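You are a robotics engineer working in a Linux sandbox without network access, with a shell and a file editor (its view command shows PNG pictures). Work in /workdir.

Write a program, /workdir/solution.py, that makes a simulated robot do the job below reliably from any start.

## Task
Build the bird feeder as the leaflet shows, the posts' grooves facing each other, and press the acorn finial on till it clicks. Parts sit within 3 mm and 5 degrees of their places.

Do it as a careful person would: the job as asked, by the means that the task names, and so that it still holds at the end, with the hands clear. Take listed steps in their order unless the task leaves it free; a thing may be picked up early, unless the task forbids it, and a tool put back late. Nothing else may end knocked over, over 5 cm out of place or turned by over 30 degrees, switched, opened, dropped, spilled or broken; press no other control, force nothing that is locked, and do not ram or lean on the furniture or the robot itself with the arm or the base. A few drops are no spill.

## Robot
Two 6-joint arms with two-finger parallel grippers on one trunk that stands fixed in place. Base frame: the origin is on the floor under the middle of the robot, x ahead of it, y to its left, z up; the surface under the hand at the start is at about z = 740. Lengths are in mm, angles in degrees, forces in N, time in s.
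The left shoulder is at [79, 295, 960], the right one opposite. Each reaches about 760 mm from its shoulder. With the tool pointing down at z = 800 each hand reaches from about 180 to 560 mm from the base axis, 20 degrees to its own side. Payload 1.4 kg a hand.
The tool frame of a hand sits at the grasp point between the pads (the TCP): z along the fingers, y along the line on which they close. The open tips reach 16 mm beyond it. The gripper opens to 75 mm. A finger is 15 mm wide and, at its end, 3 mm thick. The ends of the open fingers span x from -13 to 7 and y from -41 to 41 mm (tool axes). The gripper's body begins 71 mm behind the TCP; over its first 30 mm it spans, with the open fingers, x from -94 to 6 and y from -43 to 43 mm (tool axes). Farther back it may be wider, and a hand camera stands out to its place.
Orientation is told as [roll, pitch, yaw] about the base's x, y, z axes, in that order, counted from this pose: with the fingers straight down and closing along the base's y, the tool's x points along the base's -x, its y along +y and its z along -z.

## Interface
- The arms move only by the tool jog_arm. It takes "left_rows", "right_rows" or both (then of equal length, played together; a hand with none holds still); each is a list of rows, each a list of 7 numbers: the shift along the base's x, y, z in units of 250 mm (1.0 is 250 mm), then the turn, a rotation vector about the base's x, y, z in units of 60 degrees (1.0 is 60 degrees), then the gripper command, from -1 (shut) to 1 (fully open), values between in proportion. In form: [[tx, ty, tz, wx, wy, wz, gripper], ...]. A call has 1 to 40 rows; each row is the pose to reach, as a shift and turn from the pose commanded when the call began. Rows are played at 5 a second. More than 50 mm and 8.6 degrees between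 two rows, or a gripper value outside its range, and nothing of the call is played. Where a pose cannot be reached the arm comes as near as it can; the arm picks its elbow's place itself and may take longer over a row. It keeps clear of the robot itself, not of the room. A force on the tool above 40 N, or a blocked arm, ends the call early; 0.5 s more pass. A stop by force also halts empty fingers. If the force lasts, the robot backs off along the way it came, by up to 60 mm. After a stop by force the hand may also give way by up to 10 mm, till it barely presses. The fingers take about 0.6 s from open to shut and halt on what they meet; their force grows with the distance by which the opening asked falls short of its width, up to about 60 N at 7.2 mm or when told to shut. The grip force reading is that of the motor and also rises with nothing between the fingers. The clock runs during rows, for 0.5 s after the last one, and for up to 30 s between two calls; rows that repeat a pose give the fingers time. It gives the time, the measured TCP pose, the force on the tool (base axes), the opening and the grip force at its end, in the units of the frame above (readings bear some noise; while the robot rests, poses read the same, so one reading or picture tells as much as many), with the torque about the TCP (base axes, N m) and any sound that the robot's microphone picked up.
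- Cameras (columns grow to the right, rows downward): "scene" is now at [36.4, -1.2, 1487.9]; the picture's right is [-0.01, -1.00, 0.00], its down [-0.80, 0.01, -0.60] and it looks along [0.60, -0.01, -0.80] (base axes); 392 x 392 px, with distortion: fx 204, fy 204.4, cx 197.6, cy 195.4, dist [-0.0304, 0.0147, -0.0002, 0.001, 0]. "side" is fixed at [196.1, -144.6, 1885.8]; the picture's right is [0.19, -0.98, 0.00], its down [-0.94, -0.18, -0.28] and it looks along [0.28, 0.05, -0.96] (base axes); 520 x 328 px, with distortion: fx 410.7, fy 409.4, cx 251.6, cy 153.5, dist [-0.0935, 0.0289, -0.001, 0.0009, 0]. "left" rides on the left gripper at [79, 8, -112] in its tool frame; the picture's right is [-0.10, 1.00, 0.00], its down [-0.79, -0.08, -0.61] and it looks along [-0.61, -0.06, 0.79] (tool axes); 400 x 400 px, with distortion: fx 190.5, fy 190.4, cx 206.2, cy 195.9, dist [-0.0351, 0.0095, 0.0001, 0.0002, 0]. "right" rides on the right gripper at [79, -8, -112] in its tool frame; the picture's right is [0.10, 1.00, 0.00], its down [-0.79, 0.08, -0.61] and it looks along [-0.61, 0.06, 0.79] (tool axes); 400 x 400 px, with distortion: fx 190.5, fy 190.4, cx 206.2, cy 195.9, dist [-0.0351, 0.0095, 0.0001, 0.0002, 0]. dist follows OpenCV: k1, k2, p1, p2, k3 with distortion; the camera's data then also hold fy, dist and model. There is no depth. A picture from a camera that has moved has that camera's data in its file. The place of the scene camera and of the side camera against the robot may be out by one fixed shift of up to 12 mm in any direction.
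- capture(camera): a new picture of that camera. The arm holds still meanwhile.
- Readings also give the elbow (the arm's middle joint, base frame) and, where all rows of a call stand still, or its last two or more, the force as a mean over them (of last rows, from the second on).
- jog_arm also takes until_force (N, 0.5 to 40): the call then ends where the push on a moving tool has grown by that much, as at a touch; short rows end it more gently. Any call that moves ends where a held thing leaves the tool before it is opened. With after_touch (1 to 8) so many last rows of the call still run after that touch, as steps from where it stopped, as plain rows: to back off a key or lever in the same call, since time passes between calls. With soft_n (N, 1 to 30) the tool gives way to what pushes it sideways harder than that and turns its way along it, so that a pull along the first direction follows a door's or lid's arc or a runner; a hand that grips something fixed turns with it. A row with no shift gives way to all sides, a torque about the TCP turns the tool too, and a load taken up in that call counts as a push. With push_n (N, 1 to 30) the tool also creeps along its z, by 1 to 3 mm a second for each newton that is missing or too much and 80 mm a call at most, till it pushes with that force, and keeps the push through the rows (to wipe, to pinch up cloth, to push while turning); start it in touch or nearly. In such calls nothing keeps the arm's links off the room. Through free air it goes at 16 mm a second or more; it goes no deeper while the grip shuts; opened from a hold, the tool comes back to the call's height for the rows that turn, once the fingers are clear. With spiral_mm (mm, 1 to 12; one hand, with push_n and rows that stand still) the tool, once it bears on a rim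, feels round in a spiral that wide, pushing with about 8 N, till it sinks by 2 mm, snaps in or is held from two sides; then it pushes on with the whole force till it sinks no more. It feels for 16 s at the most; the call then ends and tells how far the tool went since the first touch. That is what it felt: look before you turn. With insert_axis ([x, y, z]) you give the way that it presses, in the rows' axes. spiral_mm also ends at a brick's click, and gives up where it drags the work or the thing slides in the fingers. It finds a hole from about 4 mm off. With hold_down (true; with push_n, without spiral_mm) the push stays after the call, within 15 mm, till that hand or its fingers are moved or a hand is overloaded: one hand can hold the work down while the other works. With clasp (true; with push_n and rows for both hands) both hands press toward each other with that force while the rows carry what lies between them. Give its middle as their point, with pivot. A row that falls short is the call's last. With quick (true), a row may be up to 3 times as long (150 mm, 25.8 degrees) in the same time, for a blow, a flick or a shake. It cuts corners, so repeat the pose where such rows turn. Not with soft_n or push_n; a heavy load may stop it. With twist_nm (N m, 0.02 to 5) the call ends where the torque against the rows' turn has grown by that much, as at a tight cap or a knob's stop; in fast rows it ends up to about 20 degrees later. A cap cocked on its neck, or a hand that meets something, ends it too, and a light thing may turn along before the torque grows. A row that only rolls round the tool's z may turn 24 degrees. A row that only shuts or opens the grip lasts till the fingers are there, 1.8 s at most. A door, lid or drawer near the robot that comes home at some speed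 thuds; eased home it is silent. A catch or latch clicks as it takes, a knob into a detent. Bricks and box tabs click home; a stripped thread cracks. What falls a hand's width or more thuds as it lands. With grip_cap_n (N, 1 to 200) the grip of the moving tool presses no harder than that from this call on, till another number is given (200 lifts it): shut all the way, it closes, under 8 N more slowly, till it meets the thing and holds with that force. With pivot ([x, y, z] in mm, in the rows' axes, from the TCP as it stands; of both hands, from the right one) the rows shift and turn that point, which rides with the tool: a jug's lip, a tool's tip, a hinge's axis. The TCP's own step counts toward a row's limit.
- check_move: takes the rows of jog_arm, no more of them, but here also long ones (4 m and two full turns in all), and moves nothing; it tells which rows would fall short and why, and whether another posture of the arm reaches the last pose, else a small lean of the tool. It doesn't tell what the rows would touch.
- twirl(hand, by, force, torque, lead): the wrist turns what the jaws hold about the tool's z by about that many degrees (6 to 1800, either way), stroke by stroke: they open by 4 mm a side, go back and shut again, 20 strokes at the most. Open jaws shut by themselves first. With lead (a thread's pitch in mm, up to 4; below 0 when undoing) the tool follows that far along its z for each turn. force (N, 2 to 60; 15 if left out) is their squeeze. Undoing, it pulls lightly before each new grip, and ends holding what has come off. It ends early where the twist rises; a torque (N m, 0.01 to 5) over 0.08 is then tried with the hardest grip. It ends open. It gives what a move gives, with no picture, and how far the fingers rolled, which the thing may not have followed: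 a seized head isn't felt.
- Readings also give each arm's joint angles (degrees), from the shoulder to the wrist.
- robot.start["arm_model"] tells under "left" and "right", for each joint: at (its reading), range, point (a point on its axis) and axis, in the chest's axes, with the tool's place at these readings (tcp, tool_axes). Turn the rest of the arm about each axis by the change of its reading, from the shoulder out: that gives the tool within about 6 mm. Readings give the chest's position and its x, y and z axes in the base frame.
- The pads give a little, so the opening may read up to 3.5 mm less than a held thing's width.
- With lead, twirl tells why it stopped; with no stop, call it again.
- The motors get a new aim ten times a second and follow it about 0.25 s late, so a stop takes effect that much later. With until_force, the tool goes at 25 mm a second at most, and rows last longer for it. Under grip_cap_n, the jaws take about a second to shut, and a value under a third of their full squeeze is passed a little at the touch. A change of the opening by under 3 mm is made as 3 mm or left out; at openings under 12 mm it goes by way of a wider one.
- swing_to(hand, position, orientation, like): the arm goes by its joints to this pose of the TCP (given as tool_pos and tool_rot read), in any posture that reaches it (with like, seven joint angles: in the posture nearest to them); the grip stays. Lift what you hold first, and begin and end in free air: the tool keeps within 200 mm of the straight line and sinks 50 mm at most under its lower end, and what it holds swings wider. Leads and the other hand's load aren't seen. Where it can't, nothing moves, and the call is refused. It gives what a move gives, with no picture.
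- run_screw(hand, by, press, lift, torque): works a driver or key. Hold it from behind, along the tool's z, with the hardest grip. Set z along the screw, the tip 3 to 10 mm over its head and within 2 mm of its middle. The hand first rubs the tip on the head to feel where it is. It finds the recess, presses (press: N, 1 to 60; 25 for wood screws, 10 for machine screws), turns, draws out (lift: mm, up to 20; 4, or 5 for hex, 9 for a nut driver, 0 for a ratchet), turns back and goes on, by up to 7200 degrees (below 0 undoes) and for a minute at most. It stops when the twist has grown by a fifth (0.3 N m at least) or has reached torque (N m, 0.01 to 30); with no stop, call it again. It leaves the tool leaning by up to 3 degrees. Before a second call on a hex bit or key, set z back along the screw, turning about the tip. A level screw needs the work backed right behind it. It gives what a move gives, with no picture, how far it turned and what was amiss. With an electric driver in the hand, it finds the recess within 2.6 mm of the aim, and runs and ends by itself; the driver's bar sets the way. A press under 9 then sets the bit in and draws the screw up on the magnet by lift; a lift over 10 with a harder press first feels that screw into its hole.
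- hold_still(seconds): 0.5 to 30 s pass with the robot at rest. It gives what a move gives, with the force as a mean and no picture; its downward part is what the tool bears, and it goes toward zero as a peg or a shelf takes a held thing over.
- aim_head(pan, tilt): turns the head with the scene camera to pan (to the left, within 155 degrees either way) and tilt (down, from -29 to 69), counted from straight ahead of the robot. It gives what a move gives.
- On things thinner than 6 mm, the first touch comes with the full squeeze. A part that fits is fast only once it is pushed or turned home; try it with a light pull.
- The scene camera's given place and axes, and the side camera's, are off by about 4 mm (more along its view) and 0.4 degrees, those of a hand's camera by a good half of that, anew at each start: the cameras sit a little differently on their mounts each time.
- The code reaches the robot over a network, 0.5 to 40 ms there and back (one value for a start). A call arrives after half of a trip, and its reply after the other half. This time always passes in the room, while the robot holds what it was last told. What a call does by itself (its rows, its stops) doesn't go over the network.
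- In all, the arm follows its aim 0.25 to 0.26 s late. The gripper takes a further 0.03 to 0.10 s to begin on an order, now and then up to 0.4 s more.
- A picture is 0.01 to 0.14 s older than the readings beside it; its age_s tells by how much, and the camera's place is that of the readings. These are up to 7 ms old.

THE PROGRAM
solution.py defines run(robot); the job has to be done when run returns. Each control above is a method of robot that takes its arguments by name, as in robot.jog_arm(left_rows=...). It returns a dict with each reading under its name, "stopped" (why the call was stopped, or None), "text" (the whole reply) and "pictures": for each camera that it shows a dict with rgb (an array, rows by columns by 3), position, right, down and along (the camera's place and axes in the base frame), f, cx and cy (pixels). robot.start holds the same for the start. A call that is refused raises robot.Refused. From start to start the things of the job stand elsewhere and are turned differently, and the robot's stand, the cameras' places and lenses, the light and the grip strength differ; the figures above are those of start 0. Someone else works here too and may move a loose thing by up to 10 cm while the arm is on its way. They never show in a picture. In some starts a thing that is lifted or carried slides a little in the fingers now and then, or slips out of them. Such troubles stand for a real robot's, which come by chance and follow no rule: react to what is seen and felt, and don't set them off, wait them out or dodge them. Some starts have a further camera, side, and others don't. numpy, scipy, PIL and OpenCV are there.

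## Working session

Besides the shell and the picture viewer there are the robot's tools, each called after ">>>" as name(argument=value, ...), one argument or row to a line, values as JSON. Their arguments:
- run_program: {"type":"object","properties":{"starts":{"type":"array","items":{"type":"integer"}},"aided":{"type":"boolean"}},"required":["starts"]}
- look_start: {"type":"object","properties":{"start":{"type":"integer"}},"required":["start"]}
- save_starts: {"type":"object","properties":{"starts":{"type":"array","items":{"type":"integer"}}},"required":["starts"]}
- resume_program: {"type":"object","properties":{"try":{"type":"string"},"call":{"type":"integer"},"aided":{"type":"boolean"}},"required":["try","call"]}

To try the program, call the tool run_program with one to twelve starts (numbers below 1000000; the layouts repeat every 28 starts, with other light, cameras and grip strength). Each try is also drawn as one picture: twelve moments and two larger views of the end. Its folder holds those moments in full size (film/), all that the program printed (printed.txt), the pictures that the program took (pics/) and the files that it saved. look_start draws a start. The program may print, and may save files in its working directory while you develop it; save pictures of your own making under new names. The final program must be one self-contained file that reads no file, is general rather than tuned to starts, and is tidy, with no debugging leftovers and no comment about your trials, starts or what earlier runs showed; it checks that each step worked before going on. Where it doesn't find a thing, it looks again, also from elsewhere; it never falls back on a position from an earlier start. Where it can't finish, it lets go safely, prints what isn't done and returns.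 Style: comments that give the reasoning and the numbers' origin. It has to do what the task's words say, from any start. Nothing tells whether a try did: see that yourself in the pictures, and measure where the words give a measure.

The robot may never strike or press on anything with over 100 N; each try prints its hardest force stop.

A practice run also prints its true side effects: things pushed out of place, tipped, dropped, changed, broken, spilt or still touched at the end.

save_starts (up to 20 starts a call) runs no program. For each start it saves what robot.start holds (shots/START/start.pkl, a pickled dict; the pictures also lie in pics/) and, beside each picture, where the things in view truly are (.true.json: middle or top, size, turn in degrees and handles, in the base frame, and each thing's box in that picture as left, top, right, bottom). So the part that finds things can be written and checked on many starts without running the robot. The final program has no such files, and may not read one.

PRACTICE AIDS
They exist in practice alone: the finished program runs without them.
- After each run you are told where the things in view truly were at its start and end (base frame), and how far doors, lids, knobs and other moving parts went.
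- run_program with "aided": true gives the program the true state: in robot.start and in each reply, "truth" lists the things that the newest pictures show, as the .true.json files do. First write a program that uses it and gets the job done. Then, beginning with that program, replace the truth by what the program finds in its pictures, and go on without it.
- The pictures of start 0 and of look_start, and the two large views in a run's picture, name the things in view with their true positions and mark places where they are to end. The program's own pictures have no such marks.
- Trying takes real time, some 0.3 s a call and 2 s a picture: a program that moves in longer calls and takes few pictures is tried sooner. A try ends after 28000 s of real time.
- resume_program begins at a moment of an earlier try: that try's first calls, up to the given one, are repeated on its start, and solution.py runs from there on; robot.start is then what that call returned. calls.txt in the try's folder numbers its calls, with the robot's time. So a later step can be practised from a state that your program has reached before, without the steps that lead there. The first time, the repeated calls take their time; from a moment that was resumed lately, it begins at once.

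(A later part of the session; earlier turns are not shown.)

```bash
cd /workdir && cat src/70_plan.py src/80_fitting.py
```

```text
# ---------------------------------------------------------------------------
# Planning: which hand takes a part how, and by way of which places.
# ---------------------------------------------------------------------------

FINGER_ROOM = 18.0   # the open fingers are this much wider than the part
BACK_OFF = 45.0      # along the fingers, before a grip and after it
HOVER = 24.0         # over the mouth of a seat: clear of the posts' pins, with 10 mm to spare
ROOMY = 5.0          # least clearance of the hand's body: twice what the hand may miss its aim by
TIGHT = 2.0          # the same, where there is no other way


class Grip:
    """The tool's pose in a part's frame. The pads bear on a point that lies depth mm past the TCP."""

    def __init__(self, pose, depth, width, cost, true):
        self.pose, self.point, self.width, self.cost = pose, np.array([0.0, 0.0, depth]), width, cost
        self.opening = min(width + FINGER_ROOM, FULL_OPENING)
        self.true = true    # the part lies so truly between the pads that it can be led into a seat
        self.low = False    # the fingertips all but touch what the part stands on

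    def as_held(self, part):
        grip = copy.copy(self)
        grip.pose = inverse(part.local)
        return grip


def grip_at(point, azimuth, tilt, depth, width, cost=0.0, true=True):
    pose = shift(*point) @ turn("z", azimuth) @ turn("y", -tilt) @ TOOL_DOWN @ shift(z=-depth)
    return Grip(pose, depth, width, cost, true)


def low_grip(aside, floor, azimuth, tilt, width, along=0.0):
    """A grip with the fingertips (4 mm past the point, 7 to the side) 2.5 mm over a floor.

    A leaning finger bears with the corner of its tip only, so that corner is brought to the part's middle.
    """
    cosine, sine = math.cos(tilt * RAD), abs(math.sin(tilt * RAD))
    point = carry(turn("z", azimuth), (along + 5 * sine ** 2, aside, floor + 2.5 + 4 * cosine + 7 * sine))
    grip = grip_at(point, azimuth, tilt, 12, width, abs(along) / 50)
    grip.low = True
    return grip


def lying_acorn_grip(azimuth, tilt):
    """Square across its head the acorn is held truly; askew or end to end, well enough to be laid elsewhere."""
    corners = carry(turn("z", -azimuth) @ LYING_ACORN, SHAPES["acorn"].corners)
    near, far = corners[:, 1].min(), corners[:, 1].max()
    touched = [corners[np.abs(corners[:, 1] - side) < 0.9, 0].mean() for side in (near, far)]
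    # Leaning fingers end just past the point, so the point moves toward the farther contact.
    along = np.mean(touched) + np.ptp(touched) / 2 * math.sin(tilt * RAD)
    x, y, _ = carry(turn("z", azimuth), (along, (near + far) / 2, 0))
    across = azimuth % 180 == 0
    grip = grip_at((x, y, 12), azimuth, tilt, 9.5, far - near, 0.5 * (not across) + (azimuth % 90 > 0), across)
    grip.pose, grip.low = inverse(LYING_ACORN) @ grip.pose, True
    return grip


@functools.lru_cache(maxsize=None)
def grips_for(kind, lying):
    """All ways to hold a part at which the hand stays clear of the rest of it."""
    square_on, all_round, tilts = range(0, 360, 90), range(0, 360, 20), range(-20, 76, 5)
    if kind == "post":
        grips = [grip_at((0, 0, z), a, t, depth, 24, cost) for a in square_on for t in tilts
                 for z, depth, cost in ((94, 4, 0.0), (106, 7, 0.8))]
        grips += [grip_at((0, 0, 80), a, t, 7, 24, 1.0) for a in square_on for t in range(50, 111, 10)]
    elif kind in PANELS:
        grips = [grip_at((x * math.cos(a * RAD), 0, PANEL_HIGH - 12), a, t, 5, 4, abs(x) / 40)
                 for a in (0, 180) for t in tilts for x in (0, -18, 18)]
    elif kind == "frame":
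        grips = [low_grip(y, 0, a, t, 25) for a in square_on for y in (50.5, -50.5) for t in tilts]
    elif kind == "base":
        grips = [low_grip(y, FLOOR, a, t, 8, x)
                 for a in square_on for y in (86, -86) for t in tilts for x in (0, -35, -68)]
    elif kind == "roof":
        grips = [grip_at((0, 0, 58), a, t, depth, 38, (depth - 6) / 10)
                 for a in square_on for t in tilts for depth in (6, 9)]
        # By its pin the roof can be fetched from 20 to 70 mm farther off, but it hangs askew there.
        grips += [grip_at((0, 0, 82), a, t, 10, 8, 2.0, False) for a in range(0, 360, 10) for t in (65, 70, 75, 80)]
    elif kind == "acorn":
        grips = [lying_acorn_grip(a, t) for a in range(0, 360, 15) for t in range(-35, 56, 5)] if lying else [
            grip_at((0, 0, 21), a, t, 6, 24) for a in range(0, 360, 15) for t in range(-10, 61, 5)]
    else:
        width = 2 * SHAPES[kind].corners[:, 0].max()
        grips = [low_grip(0, 0, a, t, width) for a in all_round for t in range(-10, 51, 10)]
    part = Cluster([(SHAPES[kind], np.eye(4))])
    return [grip for grip in grips if part.gap(bare_hand(round(grip.width + 4)), grip.pose, 2.0) > 0.9]


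class Seat:
    """A place for a part. It goes in from above by depth mm; guides are the posts whose tops lead it."""

    def __init__(self, parent, local, depth, guides=(), cost=0.0):
        self.parent, self.local, self.depth, self.guides, self.cost = parent, local, depth, guides, cost

    def turns(self, step):
        return [Seat(self.parent, self.local @ turn("z", yaw), self.depth, self.guides, self.cost)
                for yaw in range(0, 360, step)]

    @property
    def pose(self):
        pose = self.local if self.parent is None else self.parent.pose @ self.local
        if not self.guides:
            return pose
        tops = carry(inverse(pose), [carry(post.pose, (0, 0, TENON + POST_BODY)) for post in self.guides])[:, :2]
        meant = (tops / SOCKET).round() * SOCKET
        angle = (meant[:, 0] * tops[:, 1] - meant[:, 1] * tops[:, 0]).sum() / (meant ** 2).sum() / RAD
        return pose @ shift(*(tops - meant).mean(0)) @ turn("z", angle)


class Planner:
    """Cheapest series of carries that brings a part from its present seat to one of the goals."""

    def __init__(self, scene, part, shunned=(), to_come=()):
        self.scene, self.part, self.shunned = scene, part, shunned
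        self.riders = [(rider.shape, inverse(part.pose) @ rider.pose) for rider in scene.riders(part)]
        self.obstacles = scene.obstacles(without=[part, *scene.riders(part)], extra=to_come)
        self.reaches, self.rooms = {}, {}
        self.held = [(arm, arm.grip.as_held(part)) for arm in scene.arms if arm.load is part]
        self.origin = None if self.held else Seat(None, part.pose, part.seat.depth if part.seat else 0.0)

    def reach(self, arm, grip, seat):
        """Cost of the postures at one end of a carry, with their readings; None if any is out of reach."""
        key = arm, grip, seat
        if key not in self.reaches:
            pose = seat.pose @ grip.pose
            self.reaches[key], reads = None, []
            for way in (pose, shift(z=seat.depth + HOVER) @ pose, pose @ shift(z=-BACK_OFF)):
                reads.append(arm.solve(way, 2.5))
                if reads[-1] is None:
                    return None
            room = min(joint_room(read) for read in reads)
            lean = angle_between(pose[:3, 2], -UP)
            self.reaches[key] = 12 / (room + 3) + (lean / 60) ** 2 + (reads[0][4] / 70) ** 2, reads
        return self.reaches[key]

    def room(self, arm, grip, seat):
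        """Cost of the clearance there; inf if the hand would touch something."""
        key = arm, grip, seat
        if key not in self.rooms:
            self.rooms[key] = self.room_among(self.obstacles, arm, grip, seat)
            if self.riders and self.rooms[key] < math.inf:
                riders = Cluster([(shape, seat.pose @ local) for shape, local in self.riders])
                self.rooms[key] = max(self.rooms[key], self.room_among(riders, arm, grip, seat))
        return self.rooms[key]

    def room_among(self, obstacles, arm, grip, seat):
        hand, body, reach = bare_hand(round(grip.opening)), bare_hand(None), self.reach(arm, grip, seat)
        if not reach or arm.clearance(reach[1][0], hand, obstacles, 2.0) < 1.6:
            return math.inf
        there, above, back = reach[1]
        gap = min(arm.clearance(read, body, obstacles, 20.0) for read in (there, above, back, (there + back) / 2))
        gap = min(gap, arm.clearance(back, hand, obstacles, 8.0) * 2.5)
        return math.inf if gap < self.scene.least_gap else 10 / gap - 0.5

    def carry(self, origin, seats):
        """The best single carry from origin (None: the part is in a hand), as (cost, arm, grip, seat)."""
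        choices = []
        lying = bool(origin and origin.pose[2, 2] < 0.7)
        arms = [arm for arm in self.scene.arms if arm.load in (None, self.part)]
        for arm, grip in itertools.product(arms, grips_for(self.part.kind, lying)) if origin else self.held:
            start = self.reach(arm, grip, origin) if origin else (0.0,)
            for seat in seats if start else ():
                end = (grip.true or not seat.depth) and self.reach(arm, grip, seat)
                if end:
                    cost = start[0] + end[0] + grip.cost + seat.cost + 1.5 * self.shunned.count((arm, grip))
                    choices.append((cost, arm, grip, seat))
        best = math.inf, None, None, None
        for cost, arm, grip, seat in sorted(choices, key=lambda choice: choice[0]):
            if cost > best[0]:
                break
            cost += self.room(arm, grip, origin) if origin else 0.0
            if cost < best[0]:
                cost += self.room(arm, grip, seat)
                if cost < best[0]:
                    best = cost, arm, grip, seat
        return best

    def journey(self, goals, stops=(), penalty=4.0):
        """Cost and list of carries, with up to two stops on the way; each stop costs the penalty."""
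        origin = self.origin
        direct = self.carry(origin, goals)
        best = direct[0], [direct]
        if best[0] < penalty + 2:
            return best
        firsts = [leg for leg in (self.carry(origin, [stop]) for stop in stops) if leg[1]]
        for first in sorted(firsts, key=lambda leg: leg[0]):
            if first[0] + penalty + 1 < best[0]:
                last = self.carry(first[3], goals)
                if first[0] + penalty + last[0] < best[0]:
                    best = first[0] + penalty + last[0], [first, last]
        if best[0] == math.inf:
            lasts = [(stop, leg) for stop, leg in ((stop, self.carry(stop, goals)) for stop in stops) if leg[1]]
            for first, (stop, last) in itertools.product(firsts, lasts):
                if first[0] + last[0] + 2 * penalty < best[0]:
                    middle = self.carry(first[3], [stop])
                    if first[0] + middle[0] + last[0] + 2 * penalty < best[0]:
                        best = first[0] + middle[0] + last[0] + 2 * penalty, [first, middle, last]
        return best


# ---------------------------------------------------------------------------
# Leading a held part into its seat.
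#
# The joints stick and slip, so a part lands 1 to 3 mm from its aim, and the
# seats leave it 0.5 to 1.5 mm. But the wrist is soft (some 0.15 N per mm),
# so it is safe to aim a few mm through a wall and let that guide the part;
# and the readings tell to 0.5 mm whether it has sunk in. The forces stay
# under 1 N sideways, as about 2 N would slide the base.
# ---------------------------------------------------------------------------

SUNK = 3.0   # mm under the mouth: more than a part that stands on the rim can seem to be


class Fitting:
    def __init__(self, arm, seat):
        self.arm, self.part, self.seat = arm, arm.load, seat

    def tool(self, height, aside=(0, 0), lean=(0, 0), corner=(0, 0), yaw=0.0):
        """The hand's pose with a corner of the part's foot so high over the mouth, leaning about that corner."""
        leaning = nudge(np.array([0, 0, 0, -lean[1], lean[0], yaw]), (*corner, 0))
        return self.seat.pose @ shift(*aside, self.seat.depth + height) @ leaning @ inverse(self.part.local)

    def height(self, corner=(0, 0)):
        return carry(inverse(self.seat.pose) @ self.part.pose, (*corner, 0))[2] - self.seat.depth

    def stroke(self, legs, corner=(0, 0)):
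        """Legs are (pose, force in the seat's axes, rows). Tells whether the corner ended in the seat."""
        axes = self.seat.pose[:3, :3]
        if not self.arm.stroke([(pose, axes @ force, rows) for pose, force, rows in legs],
                               carry(self.part.local, (*corner, 0))):
            raise Trouble(f"the {self.part.kind} met something")
        return self.height(corner) < -SUNK

    def ease(self, pose):
        """How well the arm can take this pose: the higher the better, under 0 not at all."""
        arm = self.arm
        read = arm.solve(pose)
        if read is None:
            return -1.0
        gap = arm.clearance(read, bare_hand(None), arm.scene.obstacles(arm), 25.0)
        return min(joint_room(read), gap - 4, 15.0)

    def choose(self, poses):
        """A corner whose poses the arm takes with ease; by chance, so that a retry differs."""
        ways = np.array(CORNERS)
        eases = np.array([min(map(self.ease, poses(way))) for way in ways])
        return ways[(eases * self.arm.scene.rng.uniform(0.6, 1, len(ways))).argmax()]

    def touch(self, pose_at, corner):
        """Set a corner down from straight above, till the readings show it at the mouth."""
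        self.arm.settle(pose_at(5), carry(self.part.local, (*corner, 0)), (2.0, 2.0, 4.0))
        for depth in (2.0, 3.0, 5.0):
            self.stroke([(pose_at(-depth), NO_FORCE, 3)], corner)
            if self.height(corner) < 0.3:
                break

    def peck(self, aside):
        """Straight down onto a pin, whose chamfer centres the part."""
        return self.stroke([(self.tool(6, aside), NO_FORCE, 4), (self.tool(-7, aside), NO_FORCE, 5),
                            (self.tool(-7, aside), -0.5 * UP, 1)])

    def corner_first(self, aside, half, lean):
        """Dip one corner of a square plug well inside the hole, slide it into the hole's corner, and stand it up."""
        def pose(way, height, outward, angle=lean):
            return self.tool(height, aside + way * outward, way * angle, way * half)

        way = self.choose(lambda way: [pose(way, 5, -3.5), pose(way, -3.5, 2.5)])
        self.touch(lambda height: pose(way, height, -3.5), way * half)
        push = np.array([*(0.45 * way), -0.5])
        self.stroke([(pose(way, -3, -3.5), -0.5 * UP, 1), (pose(way, -3.5, 2), push, 5),
                     (pose(way, -5, 1.5, 0), push, 6), (pose(way, -8, 1, 0), -0.7 * UP, 3)], way * half)
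        return self.height(-way * half) < -SUNK

    def between_posts(self, aside):
        """Lead a panel into both grooves from the side.

        A post leans by up to 6 mm at the lightest touch, so it cannot guide a corner from above. But
        one that an edge holds aside falls upright as soon as that edge is swept past its groove.
        """
        def pose(way, height, outward, across=0.0, lean=12):
            return self.tool(height, aside + way * (outward, across), (way[0] * lean, 0), way * (PANEL_HALF, 0))

        way = self.choose(lambda way: [pose(way, 6, -6.5), pose(way, -11, 7.5, 0, 0)])
        corner = way * (PANEL_HALF, 0)
        # The panel is 4.3 mm longer at each end than the gap; this lean keeps its other end over the pin.
        self.arm.settle(pose(way, 6, -6.5), carry(self.part.local, (*corner, 0)), (1.7, 2.5, 4.0))
        if not any(self.stroke([(pose(way, -depth, -6.5), NO_FORCE, 4)], corner) for depth in (5, 6, 8)):
            return False
        sweep = [(pose(way, -8, -2, across), NO_FORCE, rows) for across, rows in ((0, 3), (3.5, 3), (-3.5, 6), (0, 3))]
        # Pushing that post aside makes room for the other end.
        stand_up = [(pose(way, -9, 7.5, 0, 10), NO_FORCE, 4), (pose(way, -11, 7.5, 0, 0), NO_FORCE, 6)]
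        if not self.stroke(sweep + stand_up, -corner):
            return False
        self.sweep(12, way * (1, 3.5))
        return True

    def sweep(self, depth, aside):
        """Wag a panel's foot across the grooves, so that both its edges drop into them."""
        along, across = aside
        self.stroke([(self.tool(-depth, (along, y)), NO_FORCE, rows)
                     for y, rows in ((0, 4), (across, 3), (-across, 6), (across / 2, 5), (0, 2))])

    def enter(self, aside):
        """One try at getting the part's foot into the seat, aimed so many mm aside."""
        if self.part.kind == "post":
            return self.corner_first(aside, 7, 7)
        if self.part.kind == "roof":
            return self.corner_first(aside, 37, 2.5)
        return self.between_posts(aside) if self.part.kind in PANELS else self.peck(aside)

    def lower(self):
        """Down to the bottom of the seat with a light push, and a wiggle if it binds. Tells whether it got there."""
        home = self.tool(-self.seat.depth)
        for attempt, way in enumerate(CORNERS):
            rows = int((self.height() + self.seat.depth) / 7) + 2
            self.stroke([(home, NO_FORCE, rows), (home, -1.5 * UP, 2)])
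            short = self.height() + self.seat.depth
            # A panel that keeps stopping a little short has slid in the fingers; the look after letting go will tell.
            if short < (5 + attempt if self.part.kind in PANELS else 1.8):
                return True
            if self.part.kind in PANELS:
                # An edge that has missed its groove wedges 9 mm or more over the floor.
                self.stroke([(self.tool(-20), NO_FORCE, 12)])
                self.sweep(14, np.multiply(way, (1, 5)))
            else:
                self.stroke([(self.tool(-self.seat.depth, way), -3 * UP, 3), (home, -3 * UP, 2)])
        return self.height() + self.seat.depth < 4
```

```bash
cd /workdir && cat src/60_scene.py
```

```text
# ---------------------------------------------------------------------------
# The scene: all things, and how pictures find and follow them.
# ---------------------------------------------------------------------------

ON_TABLE = np.array([1.0, 1.0, 0.0, 0.0, 0.0, 1.0])
# Symmetry about z in degrees (0: round).
SYMMETRY = {"base": 90, "frame": 90, "roof": 90, "post": 360, "wall": 180, "pane": 180,
            "cone": 0, "cupola": 0, "acorn": 0, "post rack": 180, "panel rack": 360}
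# How far a part can shift and lean in a hole or slot, about its foot.
PLAY = {"post": (0.3, 0.3, 0.1, 0.5, 0.5, 0.8), "wall": (0.8, 0.4, 0.1, 1.5, 0.2, 0.5),
        "pane": (0.8, 0.4, 0.1, 1.5, 0.2, 0.5), "cone": (0.4, 0.4, 0.2, 0.3, 0.3, 0.0),
        "frame": (0.5, 0.5, 0.2, 0.2, 0.2, 0.5), "roof": (0.6, 0.6, 0.3, 0.3, 0.3, 0.8),
        "cupola": (0.4, 0.4, 0.3, 0.6, 0.6, 0.0), "acorn": (0.3, 0.3, 0.5, 1.0, 1.0, 0.0)}
# The middle of the part of a hand's picture that the fingers leave free, in the tool's axes.
SIGHT_LINE = np.array([-0.26, 0.0, 0.966])
LYING_ACORN = shift(z=11.5) @ turn("y", -88) @ shift(z=-18)
LYING = {"acorn": LYING_ACORN, "post": shift(z=12) @ turn("y", -90) @ shift(z=-TENON - POST_BODY / 2)}


def attitudes(kind):
    """The ways in which a thing may rest on the table."""
    if kind == "leaflet":
        return [turn("z", yaw) for yaw in range(-40, 41, 10)]
    if kind in LYING:
        return [turn("z", yaw) @ LYING[kind] for yaw in range(0, 360, 20 if kind == "acorn" else 10)]
    return [turn("z", -yaw) for yaw in range(0, SYMMETRY[kind] or 1, 10)]


class View:
    """A picture with the camera that took it. It is good until that camera moves."""

    def __init__(self, picture, camera):
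        self.picture, self.camera = picture, camera
        self.seen = {}


class Scene:
    def __init__(self, robot):
        self.robot, self.filter, self.rng = robot, Filter(), np.random.default_rng(0)
        self.left, self.right = self.arms = Arm(self, "left", 1), Arm(self, "right", -1)
        self.head = Node(self.filter, None, np.eye(4), np.zeros(6))
        self.head_grey = self.head_reported = None
        kinds = ["leaflet", "base", "panel rack", "post rack", "roof", "frame", "cupola", "cone", "acorn"]
        self.loose = [Thing(self.filter, kind) for kind in kinds]
        (self.leaflet, self.base, self.panel_rack, self.post_rack,
         self.roof, self.frame, self.cupola, self.cone, self.acorn) = self.loose
        self.posts = [Thing(self.filter, "post") for _ in RACK_SLOTS]
        self.panels = [Thing(self.filter, kind) for kind in PANELS]
        self.post_holes = [Seat(self.post_rack, shift(x, 0, 10), TENON) for x in RACK_SLOTS]
        slots = [Seat(self.panel_rack, shift(x, 0, 8) @ turn("z", 90), 20.0) for x in RACK_SLOTS]
        for part, seat in zip(self.posts + self.panels, self.post_holes + slots):
            part.seat = seat
            part.put(seat.parent, seat.local, PLAY[part.kind])
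        self.things = self.loose + self.posts + self.panels
        self.table_top, self.clicked, self.least_gap = None, False, ROOMY

    def take(self, reply):
        self.clicked |= any(sound in str(reply.get("heard")) for sound in ("snap", "click"))
        for arm in self.arms:
            arm.note(read_pose(reply, arm.name))
            arm.gap = reply[arm.name + "_finger_gap"]

    def note_table(self, view):
        """Outline the table's top, from its blue in a picture by the head."""
        blue = cv2.erode((view.picture.match("table") > 0.5).astype(np.uint8), np.ones((3, 3), np.uint8))
        patches = cv2.findContours(blue, cv2.RETR_EXTERNAL, cv2.CHAIN_APPROX_SIMPLE)[0]
        largest = max(map(cv2.contourArea, patches), default=0)
        if largest < 0.02 * blue.size:
            raise Trouble("the table is not to be seen")
        pixels = np.vstack([patch for patch in patches if cv2.contourArea(patch) > 0.15 * largest])
        eye, rays = view.camera.pose[:3, 3], view.picture.rays(pixels) @ view.camera.pose[:3, :3].T
        self.table_top = cv2.convexHull((eye + rays * (TABLE - eye[2]) / rays[:, 2:])[:, :2].astype(np.float32))

    def inland(self, points):
        """How far these points all are from the table's edge; under 0 if one is beyond it."""
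        return min(cv2.pointPolygonTest(self.table_top, (float(x), float(y)), True) for x, y, *_ in points)

    def riders(self, thing):
        return [other for other in self.things if other.rides_on(thing)]

    def obstacles(self, arm=None, without=(), extra=()):
        """All that this arm has to keep clear of; without an arm, all but the arms."""
        members, balls = self.arms[arm is self.left].body() if arm else ([], [])
        members += [(thing.shape, thing.pose) for thing in self.things
                    if thing.found and thing not in without and not (arm and thing is arm.load)]
        return Cluster([*members, *extra], balls)

    def blockers(self, camera, without, absent=None):
        """What may hide something from a camera: shapes, each with a swell in mm, and balls."""
        bodies = [(thing.shape, thing.pose, 0.3) for thing in self.things if thing.found and thing not in without]
        balls = []
        for arm in self.arms:
            members, links = arm.body()
            if arm is absent:
                continue
            if camera is arm.camera:
                bodies += [(shape, pose, 1.5) for shape, pose in members if shape is not HAND_CAMERA]
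            else:
                bodies += [(shape, pose, 3.0) for shape, pose in members]
                balls += list(links)
        return bodies, balls

    def look(self, arm=None):
        """A new picture from a hand, or from the head."""
        name = arm.name if arm else "scene"
        shot = self.robot.capture(camera=name)["pictures"][name]
        if arm:
            picture = Picture(shot, arm.grey)
            arm.grey = picture.grey
            return View(picture, arm.camera)
        picture = Picture(shot, self.head_grey)
        if self.head_reported is None or np.abs(difference(picture.reported, self.head_reported)).max() > 0.5:
            # The task's figures: a fixed shift of up to 12 mm, and about 4 mm and 0.4 degrees on top.
            self.head.put(None, picture.reported, [8.0, 8.0, 9.0, 0.5, 0.5, 0.5])
        self.head_grey, self.head_reported = picture.grey, picture.reported
        return View(picture, self.head)

    def sight(self, view, thing, slack=None, frame=None, riders=()):
        """Fit a thing's edges. Slack widens the doubt along a frame's axes."""
        pivot = shift(*thing.middle)
        slopes = thing.slopes_against(view.camera, pivot)
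        spread = self.filter.spread(slopes)
        if slack is not None:
            root = np.linalg.solve(twists(pivot), twists(pivot if frame is None else frame)) * slack
            spread = spread + root @ root.T
        group = [thing, *riders]
        members = [(member.shape, member.pose) for member in group]
        sighting = Sighting(view.picture, view.camera.pose, members, *self.blockers(view.camera, group),
                            pivot[:3, 3], spread, self.rng)
        sighting.slopes = slopes
        return sighting

    def believe(self, view, thing, sighting):
        self.filter.learn(sighting.slopes, sighting.information, sighting.evidence)
        view.seen[thing], thing.missed = sighting, 0
        if thing.kind == "post" and not thing.fitted and view.camera is not self.head:
            self.note_grooves(view, thing)

    def size_in(self, view, thing):
        """Radius in px of a thing that is at least partly in the picture, else 0."""
        local = carry(inverse(view.camera.pose) @ thing.pose, thing.shape.corners)
        share = (view.picture.contains(view.picture.project(local)) & (local[:, 2] > 20)).mean()
        return math.sqrt(share) * thing.shape.radius * view.picture.focal[0] / np.linalg.norm(local.mean(0))

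    def study(self, view, but=()):
        """Learn from the things that are where they should be, the large ones first, as they fix the camera."""
        sizes = {thing: self.size_in(view, thing) for thing in self.things
                 if thing.found and thing not in (self.leaflet, *but, *view.seen)}
        for thing in sorted(sizes, key=lambda thing: -sizes[thing] / (1 + 2 * (thing.parent is not None))):
            if sizes[thing] > 9:
                sighting = self.sight(view, thing)
                if sighting.good:
                    self.believe(view, thing, sighting)
                elif sighting.expected > 150 and sighting.edge_share < 0.35 and sighting.colour_share < 0.5:
                    thing.missed += 1
        if self.panel_rack in view.seen and all(panel.parent is self.panel_rack for panel in self.panels):
            self.note_tints(view)

    def taken(self, view, without):
        """The pixels that belong to other things and to the arms."""
        taken, to_camera = np.zeros(view.picture.size[::-1], np.float32), inverse(view.camera.pose)
        bodies, balls = self.blockers(view.camera, without)
        hulls = [carry(pose, hull) for shape, pose, _ in bodies if shape.colour != "glass" for hull in shape.hulls]
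        hulls += [ball[:3] + np.vstack([square(ball[3], -ball[3]), square(ball[3], ball[3])]) for ball in balls]
        for hull in hulls:
            local = carry(to_camera, hull)
            if local[:, 2].min() > 20:
                cv2.fillConvexPoly(taken, cv2.convexHull(view.picture.project(local).round().astype(np.int32)), 1)
        return taken

    def find(self, view, thing, ways=None, centre=None, reach=None):
        """Search a picture for a thing on the table, everywhere or within reach of a centre."""
        riders = self.riders(thing)
        members = [(member.shape, inverse(thing.pose) @ member.pose) for member in (thing, *riders)]
        pitch = 70 if view.camera is self.head else 45
        if centre is None:
            places = itertools.product(range(170, 1050, pitch), range(-700, 701, pitch), [TABLE])
        else:
            steps = pitch * np.arange(-(reach // pitch) - 1, reach // pitch + 2)
            places = [(centre[0] + x, centre[1] + y, TABLE) for x in steps for y in steps
                      if math.hypot(x, y) < reach + pitch * 0.6]
        places = [place for place in places if self.inland([place]) > -pitch]
        search = Search(view.picture, view.camera.pose, members, pitch, self.taken(view, (thing, *riders)))
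        ranked = [(score, pose) for score, pose in search.ranked(places, ways or attitudes(thing.kind))
                  if self.inland([pose[:3, 3]]) > 0]
        slack = ON_TABLE * (6, 6, 0, 0, 0, 8) * (2 if view.camera is self.head else 1)
        tried, best = [], (0.3, None, None)
        for score, pose in ranked:
            if score < max(0.2, 0.7 * ranked[0][0]) or len(tried) == 6:
                break
            if any(np.linalg.norm(difference(pose, other) / (15, 15, 15, 25, 25, 25)) < 1 for other in tried):
                continue
            tried.append(pose)
            was = thing.parent, thing.local
            thing.parent, thing.local = None, pose
            sighting = self.sight(view, thing, slack, riders=riders)
            thing.parent, thing.local = was
            merit = score * (0.3 + sighting.edge_share) * (0.3 + sighting.colour_share)
            if merit > best[0] and sighting.edge_share > 0.45:
                best = merit, pose, sighting
        _, pose, sighting = best
        if sighting is None:
            return False
        thing.put(None, pose, slack + (0, 0, 0.1, 0.05, 0.05, 0), shift(*carry(pose, thing.shape.centre)))
        self.believe(view, thing, sighting)
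        if view.camera is self.head:
            thing.loosen(ON_TABLE * (2, 2, 0, 0, 0, 60 / thing.shape.radius), shift(*thing.middle))
        for member in (thing, *riders):
            member.found, view.seen[member] = True, sighting
        return True

    def sample(self, view, thing, image, points):
        """An image's values at points of a thing; nan where they are hidden."""
        points, eye = carry(thing.pose, points), view.camera.pose
        bodies, balls = self.blockers(view.camera, [thing])
        local = carry(inverse(eye), points)
        pixels = view.picture.project(local)
        shown = (unhidden(eye[:3, 3], points, bodies + [(thing.shape, thing.pose, -0.35)], balls)
                 & view.picture.contains(pixels) & (local[:, 2] > 20))
        return np.where(shown, Picture.read(image, pixels[None])[0], np.nan)

    def note_grooves(self, view, post):
        """Add to the evidence for a groove in the post's +x, +y, -x and -y faces.

        A groove is darker than its flanks by 0.5 or more in log light, wood grain by 0.2 at most.
        """
        top = TENON + POST_BODY
        shade = np.log(view.picture.light.mean(2) + 0.004)
        to_camera = inverse(view.camera.pose) @ post.pose
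        for k, middle in itertools.product(range(4), (np.linspace((12, 0, 30), (12, 0, top - 5), 10),
                                                      np.linspace((8.5, 0, top), (11, 0, top), 3))):
            lines = [carry(turn("z", 90 * k), middle + (0, y, 0)) for y in (-7.3, -1, 1, 7.3)]
            left, near, far, right = (self.sample(view, post, shade, line) for line in lines)
            dark = np.minimum(left, right) - np.minimum(near, far)
            one, other = (view.picture.project(carry(to_camera, line)) for line in lines[::3])
            along = one[-1] - one[0]
            width = np.abs((other - one) @ (along[1], -along[0])) / np.linalg.norm(along) * 5.2 / 14.6
            post.grooves[k] += np.nansum((np.clip(dark, 0, 0.7) - 0.35) * np.clip(width - 1.2, 0, 2))
        pairs = post.grooves + np.roll(post.grooves, -1)
        k = int(pairs.argmax())
        if k:
            post.rename_axes(turn("z", 90 * k))
            post.grooves = np.roll(post.grooves, -k)

    def note_tints(self, view):
        """Tell the walls from the panes, which take 0.15 or more of log red out of what lies behind them."""
        for panel in self.panels:
            eye = carry(inverse(panel.pose), view.camera.pose[:3, 3])
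            if abs(eye[1]) > 0.15 * np.linalg.norm(eye):
                points = [(x, math.copysign(2, eye[1]), z) for x in (-28, 0, 28) for z in (45, 65, 85)]
                red = self.sample(view, panel, view.picture.chroma[..., 0], points)
                panel.tints += list(red[np.isfinite(red)])
        self.panels.sort(key=lambda panel: -np.median(panel.tints or 0.04))
        for panel, kind in zip(self.panels, PANELS):
            panel.kind = kind

    def confirm(self, view, thing, slack, frame=None, scales=(1.0,)):
        """Is the thing, with what stands on it, within slack of its place? None if the picture does not tell."""
        riders = self.riders(thing)
        best, loose, doubtful = self.sight(view, thing, riders=riders), None, False
        for scale in scales:
            if best.length > 40 and best.edged(0.85):
                break
            wide = self.sight(view, thing, scale * slack, frame, riders=riders)
            doubtful |= wide.good
            # A wider search always finds somewhat more, so it has to do clearly better.
            better = wide.score > 1.12 * best.score + 6 and wide.edged(best.edge_share - 0.05)
            if wide.good and (better or not best.edged(0.55)):
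                best, loose = wide, scale * slack
        # Deep shade may spoil the colours, but so many edges do not lie right by chance.
        if not (best.good or best.length > 40 and best.edged(0.75)):
            return None if doubtful or best.expected < 70 or best.edge_share > 0.8 else False
        if loose is not None:
            thing.loosen(loose, frame)
        if loose is not None or not riders:
            self.believe(view, thing, best)
        return True

    def vantage(self, arm, point, distance, probes, unlike=(), hidden=(), margin=35.0):
        """Readings at which a hand's camera sees the probe points, from a direction unlike those given."""
        choices = []
        for azimuth, tilt, far in itertools.product(range(-180, 180, 20), range(-15, 80, 15), (1.0, 1.25, 1.6, 2.1)):
            pose = turn("z", azimuth) @ turn("y", -tilt) @ TOOL_DOWN
            pose[:3, 3] = point - pose[:3, :3] @ (arm.mount[:3, 3] + far * distance * SIGHT_LINE)
            read = arm.solve(pose, 6)
            if read is not None:
                way = pose[:3, :3] @ SIGHT_LINE
                cost = (np.abs(read - arm.read).max() / 150 + 1.5 * (far - 1) + abs(tilt - 30) / 100
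                        + sum(3 * (way @ other) ** 2 for other in unlike))
                choices.append((cost, len(choices), read, pose))
        moving, obstacles = arm.laden(), self.obstacles(arm)
        bodies, balls = self.blockers(arm.camera, hidden, arm)
        best = math.inf, None
        for cost, _, read, pose in sorted(choices):
            if cost > best[0]:
                break
            cost += 4 * (1 - unhidden(carry(pose, arm.mount[:3, 3]), probes, bodies, balls).mean())
            if cost < best[0] and arm.clearance(read, moving, obstacles, margin) >= margin:
                best = cost, read
        return best[1]
```

```bash
cd /workdir && grep -h "Trying again\|Giving up" runs/02[4-9]*/printed.txt runs/030*/printed.txt | sort | uniq -c | sort -rn; grep -l "does not go" runs/02[4-9]*/printed.txt; cat src/50_arm.py
```

```text
      2 Giving up, as no hand can bring the acorn to its place. Not done: acorn, the acorn's click
      1 Giving up, as no hand can bring the roof to its place. Not done: roof, cupola, acorn, the acorn's click
runs/026_start32/printed.txt


# ---------------------------------------------------------------------------
# An arm: readings, clearances, paths, and moves that allow for soft joints.
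# ---------------------------------------------------------------------------

ROW_UNITS = np.array([250.0] * 3 + [60.0] * 3)
FULL_OPENING = 75.0
NO_FORCE = np.zeros(3)
# The joints' calibration, from their response to small steps and known loads: each rests this many degrees
# short of its command, more for each N m that it bears, and gives way with this stiffness (N m per radian).
LAG = np.array([0.19, 0.24, 0.10, 0.21, 0.25, 0.26])
LAG_PER_TORQUE = np.array([0.0, 0.04, 0.05, 0.10, 0.29, 0.0])
STIFFNESS = np.array([80.0, 80.0, 80.0, 10.0, 10.0, 10.0])
# What the offsets of Chain leave unexplained; it changes over some tens of degrees of joint travel.
SLOP = np.array([0.7, 0.7, 0.7, 0.2, 0.2, 0.2])
SLOP_TRAVEL = 25.0
LINK_RADIUS = 46.0
# In newtons, from the arm's sag under each.
WEIGHTS = {"base": 3.5, "post": 0.42, "wall": 0.33, "pane": 0.54, "cone": 0.25,
           "frame": 0.7, "roof": 2.2, "cupola": 0.2, "acorn": 0.07}
# The robot's own body, as check_move outlines it: the beam that bears the arms, their feet, the head's mast.
TRUNK = Cluster([(Shape("dark").box(84, 700, 862, 445, (84, 0)), np.eye(4))],
                [(65, y, z, LINK_RADIUS) for y in (-300, 300) for z in (860, 910, 960)]
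                + [(0, 0, z, 75) for z in range(900, 1500, 100)])


class Trouble(Exception):
    """A step did not go as planned."""


class Missing(Trouble):
    """A thing is not where it should be."""

    def __init__(self, thing):
        super().__init__(f"the {thing.kind} is not where it was")
        self.thing = thing


def read_pose(reply, name):
    return from_roll_pitch_yaw(reply[name + "_tool_pos"], reply[name + "_tool_rot"])


def hand_members(opening):
    """The hand's shapes in the tool's frame; without an opening, all but the fingers."""
    return [(GRIPPER_BODY, np.eye(4)), (HAND_CAMERA, np.eye(4))] + [
        (finger, shift(y=sign * opening / 2)) for sign, finger in FINGERS.items() if opening is not None]


def link_balls(side, q):
    points = chain(side, q)[0]
    centres = [a + (b - a) * share for a, b in zip(points[1:3], points[2:4]) for share in np.linspace(0.2, 1, 6)]
    return np.column_stack([np.array([*centres, points[4]]), np.full(13, LINK_RADIUS)])


@functools.lru_cache(maxsize=None)
def bare_hand(opening):
    return Cluster(hand_members(opening))


class Router:
    """A free path in joint space, by two random trees that grow toward each other."""

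    WEIGHT = np.array([1.0, 1.0, 0.8, 0.5, 0.4, 0.25])   # how far each joint swings the hand

    def __init__(self, arm, goal, margin):
        self.arm, self.margin, self.rng = arm, margin, arm.scene.rng
        self.moving, self.obstacles = arm.laden(), arm.scene.obstacles(arm)
        self.ends = arm.read, goal
        self.gaps = [arm.clearance(q, self.moving, self.obstacles, margin) for q in self.ends]

    def clear(self, q):
        # Near its ends a path may be as tight as they are.
        tight = [gap - 1.5 + self.margin / 44 * np.abs(q - end).max() for end, gap in zip(self.ends, self.gaps)]
        return self.arm.clearance(q, self.moving, self.obstacles, self.margin) >= min(self.margin, *tight)

    def between(self, a, b):
        return np.linspace(a, b, int(np.abs(b - a) @ self.WEIGHT / 2.5) + 2)[1:]

    def grow(self, tree, target):
        """Add a branch toward the target, as far as it is free. Tells whether it got there."""
        stem = min(tree, key=lambda node: np.abs(node[0] - target) @ self.WEIGHT)
        steps = self.between(stem[0], target)
        free = list(itertools.takewhile(self.clear, steps))
        tree.append((free[-1], stem) if free else stem)
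        return len(free) == len(steps)

    def samples(self):
        """Postures to try: straight over both ends first, then ever farther afield."""
        poses = [self.arm.pose_at(q) for q in self.ends]
        for up, k in itertools.product((40, 90, 150), (0, 1)):
            yield k, self.arm.solve(shift(z=up) @ poses[k], 1)
        for attempt in range(240):
            k = attempt % 2
            if attempt % 6 < 4:
                yield k, self.arm.solve(shift(*self.rng.normal((0, 0, 90), 60)) @ poses[k], 1)
            else:
                wander = self.rng.normal((0, -12, -5, 0, 0, 0), 8 + attempt / 5)
                along = self.ends[0] + (self.ends[1] - self.ends[0]) * self.rng.random()
                yield k, np.clip(along + wander, JOINT_LOW + 12, JOINT_HIGH - 12)

    def corners(self):
        trees = [[(q, None)] for q in self.ends]
        for k, sample in itertools.chain([(0, self.ends[0])], self.samples()):
            if sample is not None:
                self.grow(trees[k], sample)
                if self.grow(trees[1 - k], trees[k][-1][0]):
                    return self.straightened([tree[-1] for tree in trees])
        return None

    def straightened(self, tips):
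        path = []
        for node in tips:
            path.reverse()
            while node:
                path.append(node[0])
                node = node[1]
        corners, at = [], 0
        while at < len(path) - 1:
            at = next(k for k in range(len(path) - 1, at, -1)
                      if k == at + 1 or all(map(self.clear, self.between(path[at], path[k]))))
            corners.append(path[at])
        return corners


class Arm:
    def __init__(self, scene, name, side):
        self.scene, self.robot, self.name, self.side = scene, scene.robot, name, side
        start = self.robot.start
        self.aim = read_pose(start, name)
        self.chain = Chain(scene.filter, side, joint_angles(side, self.aim))
        self.tool = Node(scene.filter, self.chain, np.eye(4), SLOP)
        self.mount = inverse(self.aim) @ Picture(start["pictures"][name]).reported
        # The camera's place on the hand, and how far it may be off, are given with the task.
        self.mount[:3, 3] = 79.3, 7.8 * side, -112.2
        self.camera = Node(scene.filter, self.tool, self.mount, [2.0, 2.0, 3.0, 0.3, 0.3, 0.3])
        self.opening = self.gap = FULL_OPENING
        self.load = self.grip = self.grey = None

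    @property
    def read(self):
        return self.chain.read

    @property
    def pose(self):
        return self.tool.pose

    def note(self, pose):
        """Take in a reading of the tool's pose."""
        motors = joint_angles(self.side, pose)
        if motors is not None and np.abs(motors - self.chain.motors).max() > 0.03:
            kept = math.exp(-np.linalg.norm(motors - self.chain.motors) / SLOP_TRAVEL - 0.01)
            self.chain.set(motors)
            self.scene.filter.redefine(self.tool.slot, kept * np.eye(STATES)[self.tool.slot])
            self.tool.local = blend(np.eye(4), self.tool.local, kept)
            self.tool.loosen(SLOP * math.sqrt(1 - kept ** 2))

    def solve(self, pose, room=0.0):
        """The readings at which the hand is truly at this pose; None if it is out of reach."""
        bias = self.chain.bias
        true = joint_angles(self.side, shift(*-bias[12:]) @ pose @ inverse(self.tool.local))
        if true is None:
            return None
        read = true - bias[:6] - bias[6:12] * own_weight_torques(self.side, true - bias[:6])
        return read if joint_room(read) >= room else None

    def pose_at(self, read):
        bias = self.chain.bias
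        true = read + bias[:6] + bias[6:12] * own_weight_torques(self.side, read)
        return shift(*bias[12:]) @ chain(self.side, true)[2] @ self.tool.local

    def body(self, read=None):
        """The hand's shapes and the links' balls, where they are or would be at these readings."""
        pose = self.pose if read is None else self.pose_at(read)
        balls = link_balls(self.side, self.read if read is None else read)
        balls[:, :3] += self.chain.bias[12:]
        return [(shape, pose @ local) for shape, local in hand_members(self.gap)], balls

    def clearance(self, read, moving, obstacles, limit):
        """Least distance of the moving cluster (in the tool's frame) and the links from all else."""
        # The robot keeps clear of itself by its readings; the room is seen through the cameras.
        as_read, balls = chain(self.side, read)[2], link_balls(self.side, read)
        gap = moving.distance(carry(inverse(as_read), balls[:3, :3]), limit, LINK_RADIUS)
        gap = TRUNK.gap(moving, as_read, gap)
        # Over the waist's axis the arm would swing round.
        gap = min(gap, (balls[-1, :2] - (60, 300 * self.side)) @ turn("z", read[0])[:2, 0] - 30)
        pose, centres = self.pose_at(read), balls[:, :3] + self.chain.bias[12:]
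        lowest = min((moving.skin @ pose[2, :3]).min() + pose[2, 3], centres[:, 2].min() - LINK_RADIUS)
        gap = min(gap, lowest - TABLE)
        if len(obstacles.balls):
            apart = np.linalg.norm(centres[:, None] - obstacles.balls[:, :3], axis=2) - obstacles.balls[:, 3]
            gap = min(gap, apart.min() - LINK_RADIUS)
        return obstacles.gap(moving, pose, obstacles.distance(centres, gap, LINK_RADIUS))

    def laden(self):
        if self.load is None:
            return bare_hand(round(max(self.gap, self.opening)))
        return Cluster(hand_members(self.gap) + [(self.load.shape, self.load.local)])

    def route(self, goal):
        for margin in (22.0, 14.0, 8.0):
            corners = Router(self, goal, margin).corners()
            if corners:
                return corners
        raise Trouble(f"no free path for the {self.name} arm")

    def play(self, commands):
        """Send joint commands as rows. Tells whether they ran to their end."""
        steps, last = [], self.aim
        for command in commands:
            pose = chain(self.side, np.clip(command, JOINT_LOW - 1.5, JOINT_HIGH + 1.5))[2]
            change = difference(pose, last)
            # A row may go 50 mm and 8.6 degrees, a call has 40 rows, and its turns must stay under a half turn.
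            count = int(max(np.linalg.norm(change[:3]) / 48, np.linalg.norm(change[3:]) / 8.2)) + 1
            steps += [blend(last, pose, k / count) for k in range(1, count + 1)]
            last = pose
        while steps:
            rows = []
            for pose in steps[:40]:
                change = difference(pose, self.aim)
                if np.linalg.norm(change[3:]) > 165:
                    break
                rows.append([*(change / ROW_UNITS).tolist(), float(2 * self.opening / FULL_OPENING - 1)])
            try:
                reply = self.robot.jog_arm(**{self.name + "_rows": rows})
            except self.robot.Refused as refusal:
                raise Trouble(f"a move was refused ({refusal})") from refusal
            self.aim, steps = steps[len(rows) - 1], steps[len(rows):]
            self.scene.take(reply)
            if reply["stopped"] or "out of reach" in reply["text"]:
                # The robot then takes the poses that both hands have got to as their commands.
                steps = None
                for arm in self.scene.arms:
                    arm.aim = read_pose(reply, arm.name)
            if self.load and self.opening == 0 and self.gap < self.grip.width / 2 - 1:
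                raise Missing(self.load)
        return steps is not None

    def follow(self, path, gives=None):
        """Go through these readings, each joint led by its lag, and by what it is to give under a force."""
        commands, last, turned, way = [], self.read, self.read, np.zeros(6)
        for k, q in enumerate(path):
            moving = np.abs(q - last) > 0.04
            turned = np.where(moving & (np.sign(q - last) != way), last, turned)
            way, last = np.where(moving, np.sign(q - last), way), np.where(moving, q, last)
            lag = LAG + BACKLASH + LAG_PER_TORQUE * np.abs(own_weight_torques(self.side, q))
            commands.append(q + way * lag + self.sag(q) + (0 if gives is None else gives[k]))
        # The play in a joint is taken up from where it last turned round.
        self.chain.read = turned
        done = self.play(commands + commands[-1:])
        self.chain.set(self.chain.motors)
        return done

    def give(self, read, force, point):
        """Degrees by which to command the joints past these readings, to exert a force at a point of the tool."""
        levers = jacobian(self.side, read, carry(chain(self.side, read)[2], point))[:3]
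        return levers.T @ force / 1000 / RAD / STIFFNESS / RAD

    def sag(self, read):
        if self.load is None:
            return 0.0
        return self.give(read, WEIGHTS[self.load.kind] * UP, carry(self.load.local, self.load.shape.centre))

    def stroke(self, legs, point=(0, 0, 0)):
        """Go through legs of (pose, force that the point is to exert there, rows)."""
        def reach(pose):
            read = self.solve(pose, -1)
            if read is None:
                raise Trouble(f"the {self.name} arm cannot reach")
            return read

        path, gives, start, pushed, offset = [], [], self.pose, np.zeros(3), shift(*point)
        for pose, force, count in legs:
            # A joint that turns by more than 3 degrees a row swings past its place.
            count = max(count, int(np.abs(reach(pose) - (path[-1] if path else self.read)).max() / 3) + 1)
            for share in np.arange(1, count + 1) / count:
                path.append(reach(blend(start @ offset, pose @ offset, share) @ inverse(offset)))
                gives.append(self.give(path[-1], pushed + (force - pushed) * share, point))
            start, pushed = pose, force
        return self.follow(path, gives)

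    def travel(self, goal):
        """Go to these readings through free air."""
        # A round part that slipped out at full speed would roll on, out of reach or off the table.
        pace = 14 if self.load and not SYMMETRY[self.load.kind] else 40
        for _ in range(3):
            path, last = [], self.read
            for corner in self.route(goal):
                # Rows of 7 degrees and pace mm at most, eased at both ends so that corners are not cut.
                swing = max(np.linalg.norm(jacobian(self.side, q, self.pose_at(q)[:3, 3])[:3] @ (corner - last))
                            for q in (last, corner))
                count = int(max(np.abs(corner - last).max() / 6.5, swing / pace)) + 1
                if count > 2:
                    shares = np.interp(range(1, count + 3), [0, 2, count, count + 2], [0, 1, count - 1, count]) / count
                else:
                    shares = np.arange(1, count + 2) / (count + 1)
                path += [last + (corner - last) * share for share in shares]
                last = corner
            # With its elbow nearly straight the arm swings on for a second, which would spoil a picture.
            if self.follow(path) and (np.abs(goal - self.read).max() < 1.5 or self.follow([goal] * 5)):
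                return
        raise Trouble(f"the {self.name} arm is held up")

    def line(self, pose, pace=12.0):
        """Move straight to a pose, by pace mm a row."""
        return self.stroke([(pose, NO_FORCE, int(math.dist(pose[:3, 3], self.pose[:3, 3]) / pace) + 2)])

    def miss(self, pose, point):
        """Shift of a point on the tool, and turn, that would bring the hand to this pose."""
        return difference(pose @ shift(*point), self.pose @ shift(*point))

    def settle(self, pose, point, within):
        """Move to a pose in free air, and again until the point is within so many mm (or mm by axis) of its place."""
        if np.linalg.norm(self.miss(pose, point)[3:]) > 35:
            raise Trouble(f"the {self.name} hand would have to turn too far")
        for _ in range(4):
            if not self.line(pose):
                raise Trouble(f"the {self.name} hand met something")
            if np.linalg.norm(self.miss(pose, point)[:3] / within) < 1:
                break

    def set_opening(self, opening):
        """Move the fingers, with the arm at ease where it is."""
        self.opening = min(opening, FULL_OPENING)
        self.follow([self.read] * 4)
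```

```bash
cd /workdir && cat dbg.py | head -80; cat prog.py | head -20; grep -h "Trying again" runs/02[4-9]*/log.txt runs/030*/log.txt 2>/dev/null | sed 's/.*Trying again/Trying again/' | sort | uniq -c | sort -rn
```

```text
# ===== practice harness (never in the final program) =====
import pickle, time, sys, traceback
np.set_printoptions(precision=1, suppress=True, linewidth=200)
LOG = []
class Tap:
    def __init__(s, robot):
        s.robot, s.start, s.Refused, s.calls, s.t, s.npic, s.last = robot, robot.start, robot.Refused, 0, 0.0, 0, robot.start
    def __getattr__(s, name):
        if name.startswith('__') or name == 'robot': raise AttributeError(name)
        def call(**k):
            r = getattr(s.robot, name)(**k); s.calls += 1; s.npic += name == 'capture'
            if 't' in r: s.t = r['t']; s.last = r
            LOG.append((name, k, r))
            notes = [x for x in r['text'].split('\n') if any(w in x.lower() for w in ('sound', 'click', 'thud', 'reach', 'slid', 'left the', 'heard', 'spiral'))]
            if r.get('stopped') or notes: say('   !!', r.get('stopped'), notes)
            return r
        return call
    def __getstate__(s): return {}
TAP = None
OUT = open('log.txt', 'w')
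def say(*a): print('%4d %6.1f' % (TAP.calls, TAP.t), *a, file=OUT, flush=True)
def safe(f, *a, **k):
    try: f(*a, **k)
    except Exception as e: say('HOOK Error', repr(e))
def wrap(cls, name, before=None, after=None):
    f = getattr(cls, name)
    def g(*a, **k):
        if before: safe(before, *a, **k)
        r = f(*a, **k)
        if after: safe(after, r, *a, **k)
        return r
    setattr(cls, name, g)
CTX = {}
def rel():
    if 'seat' not in CTX: return ''
    arm, part, grip, seat = CTX['seat']
    d = difference(inverse(seat.pose) @ part.pose, np.eye(4))
    return 'rel %s %s F %s gap %.1f' % (d[:3], d[3:], np.array(TAP.last[arm.name + '_ft_force']), arm.gap)
wrap(Arm, 'line', after=lambda r, arm, pose, *a, **k: say('  line', arm.name[0], 'miss', arm.miss(pose, (0, 0, 0))[:3], rel(), '' if r else 'STOPPED'))
wrap(Arm, 'travel', after=lambda r, arm, goal: say(' travel', arm.name[0], arm.pose[:3, 3], 'q', arm.read, 'err', goal - arm.read))
wrap(Arm, 'set_opening', after=lambda r, arm, o, **k: say('  grip', o, 'gap', arm.gap, rel()))
SHOTS = []; MOVES = []
def _shot(view, sc):
    pts = []
    for t in sc.things:
        if t.found and sc.size_in(view, t) > 9:
            o = Outline(view.picture, view.camera.pose, [(t.shape, t.pose)], *sc.blockers(view.camera, [t]), spacing=4)
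            if o.length: pts.append((o.pixels.astype(np.float32), t in view.seen))
    return pts
def _study(r, sc, view, *a, **k):
    say('  pic %d' % view.n, ' '.join('%s:%d/%.2f/%.0f' % (t.kind[:5], s.length, s.edge_share, s.surprise) for t, s in view.seen.items() if s.length > 150 or t.parent is not None and isinstance(t.parent, Node) and not isinstance(t.parent, Thing)), rel())
    SHOTS[view.n][2] = _shot(view, sc)
    for arm in sc.arms:
        if view.camera is arm.camera: MOVES.append(dict(n=view.n, side=arm.side, motors=arm.chain.motors, read=arm.read, camera=arm.camera.pose, slop=arm.tool.local, mount=arm.camera.local, load=arm.load and arm.load.kind, seen={t.kind: s.length for t, s in view.seen.items()}, doubt=arm.camera.doubt(sc.base, arm.pose), base=sc.base.pose))
wrap(Scene, 'study', after=_study)
def _look(view, sc, arm=None):
    view.n = len(SHOTS); SHOTS.append([TAP.calls, list(LOG[-1][2]['pictures'].items())[0], []])
wrap(Scene, 'look', after=_look)
LAST = []
wrap(Scene, 'sight', after=lambda r, *a, **k: LAST.append(r))
def _confirm(r, sc, view, thing, *a, **k):
    s = view.seen.get(thing) or LAST[-1]; LAST.clear()
    d = ''
    if 'seat' in CTX and thing is CTX['seat'][1]: d = 'doubt %s' % thing.doubt(CTX['seat'][3].parent, shift(*thing.pose[:3, 3])).round(1).tolist()
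    say('  confirm', thing.kind, r, '%d/%.2f/%.2f/%.0f' % (s.length, s.edge_share, s.colour_share, s.surprise) if s else '', rel() if d else '', d)
    SHOTS[view.n][2] = _shot(view, sc)
wrap(Scene, 'confirm', after=_confirm)
wrap(Node, 'loosen', before=lambda n, sp, fr=None: sys._getframe(2).f_code.co_name == 'confirm' and say('  SHIFTED', n.kind))
wrap(Scene, 'find', after=lambda r, sc, view, t, *a, **k: (say('  find', t.kind, r, t.middle, '%.0f' % heading(t.pose)), SHOTS[view.n].__setitem__(2, _shot(view, sc))))
wrap(Worker, 'pick', before=lambda w, arm, part, grip, *a, **k: say('PICK', part.kind, arm.name, 'tilt %.0f' % angle_between(grip.pose[:3, 2], -UP), part.middle))
wrap(Worker, 'seat', before=lambda w, arm, seat: (CTX.__setitem__('seat', (arm, arm.load, arm.grip, seat)), say('SEAT', arm.load.kind, seat.pose[:3, 3])), after=lambda *a, **k: (say('SEATED', rel()), CTX.clear()))
wrap(Fitting, 'stroke', after=lambda r, f, legs, corner=(0, 0): say('  stroke', r, 'corner', carry(inverse(f.seat.pose) @ f.part.pose, (*corner, 0)) - (*corner, f.seat.depth), rel()))
wrap(Fitting, 'enter', after=lambda r, f, aside: say(' ENTER', f.part.kind, r, aside))
wrap(Fitting, 'lower', after=lambda r, f: say(' LOWER', f.part.kind, r))
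wrap(Worker, 'second_look', before=lambda *a: say(' SECOND LOOK'))
wrap(Worker, 'relocate', before=lambda w, t: say('RELOCATE', t.kind))
_print = print
def print(*a, **k):
def practice(robot):
    job = job_for(robot)
    globals()['Job'], real = (lambda robot: job), Job
    try: real_run(robot)
    finally: globals()['Job'] = real
```

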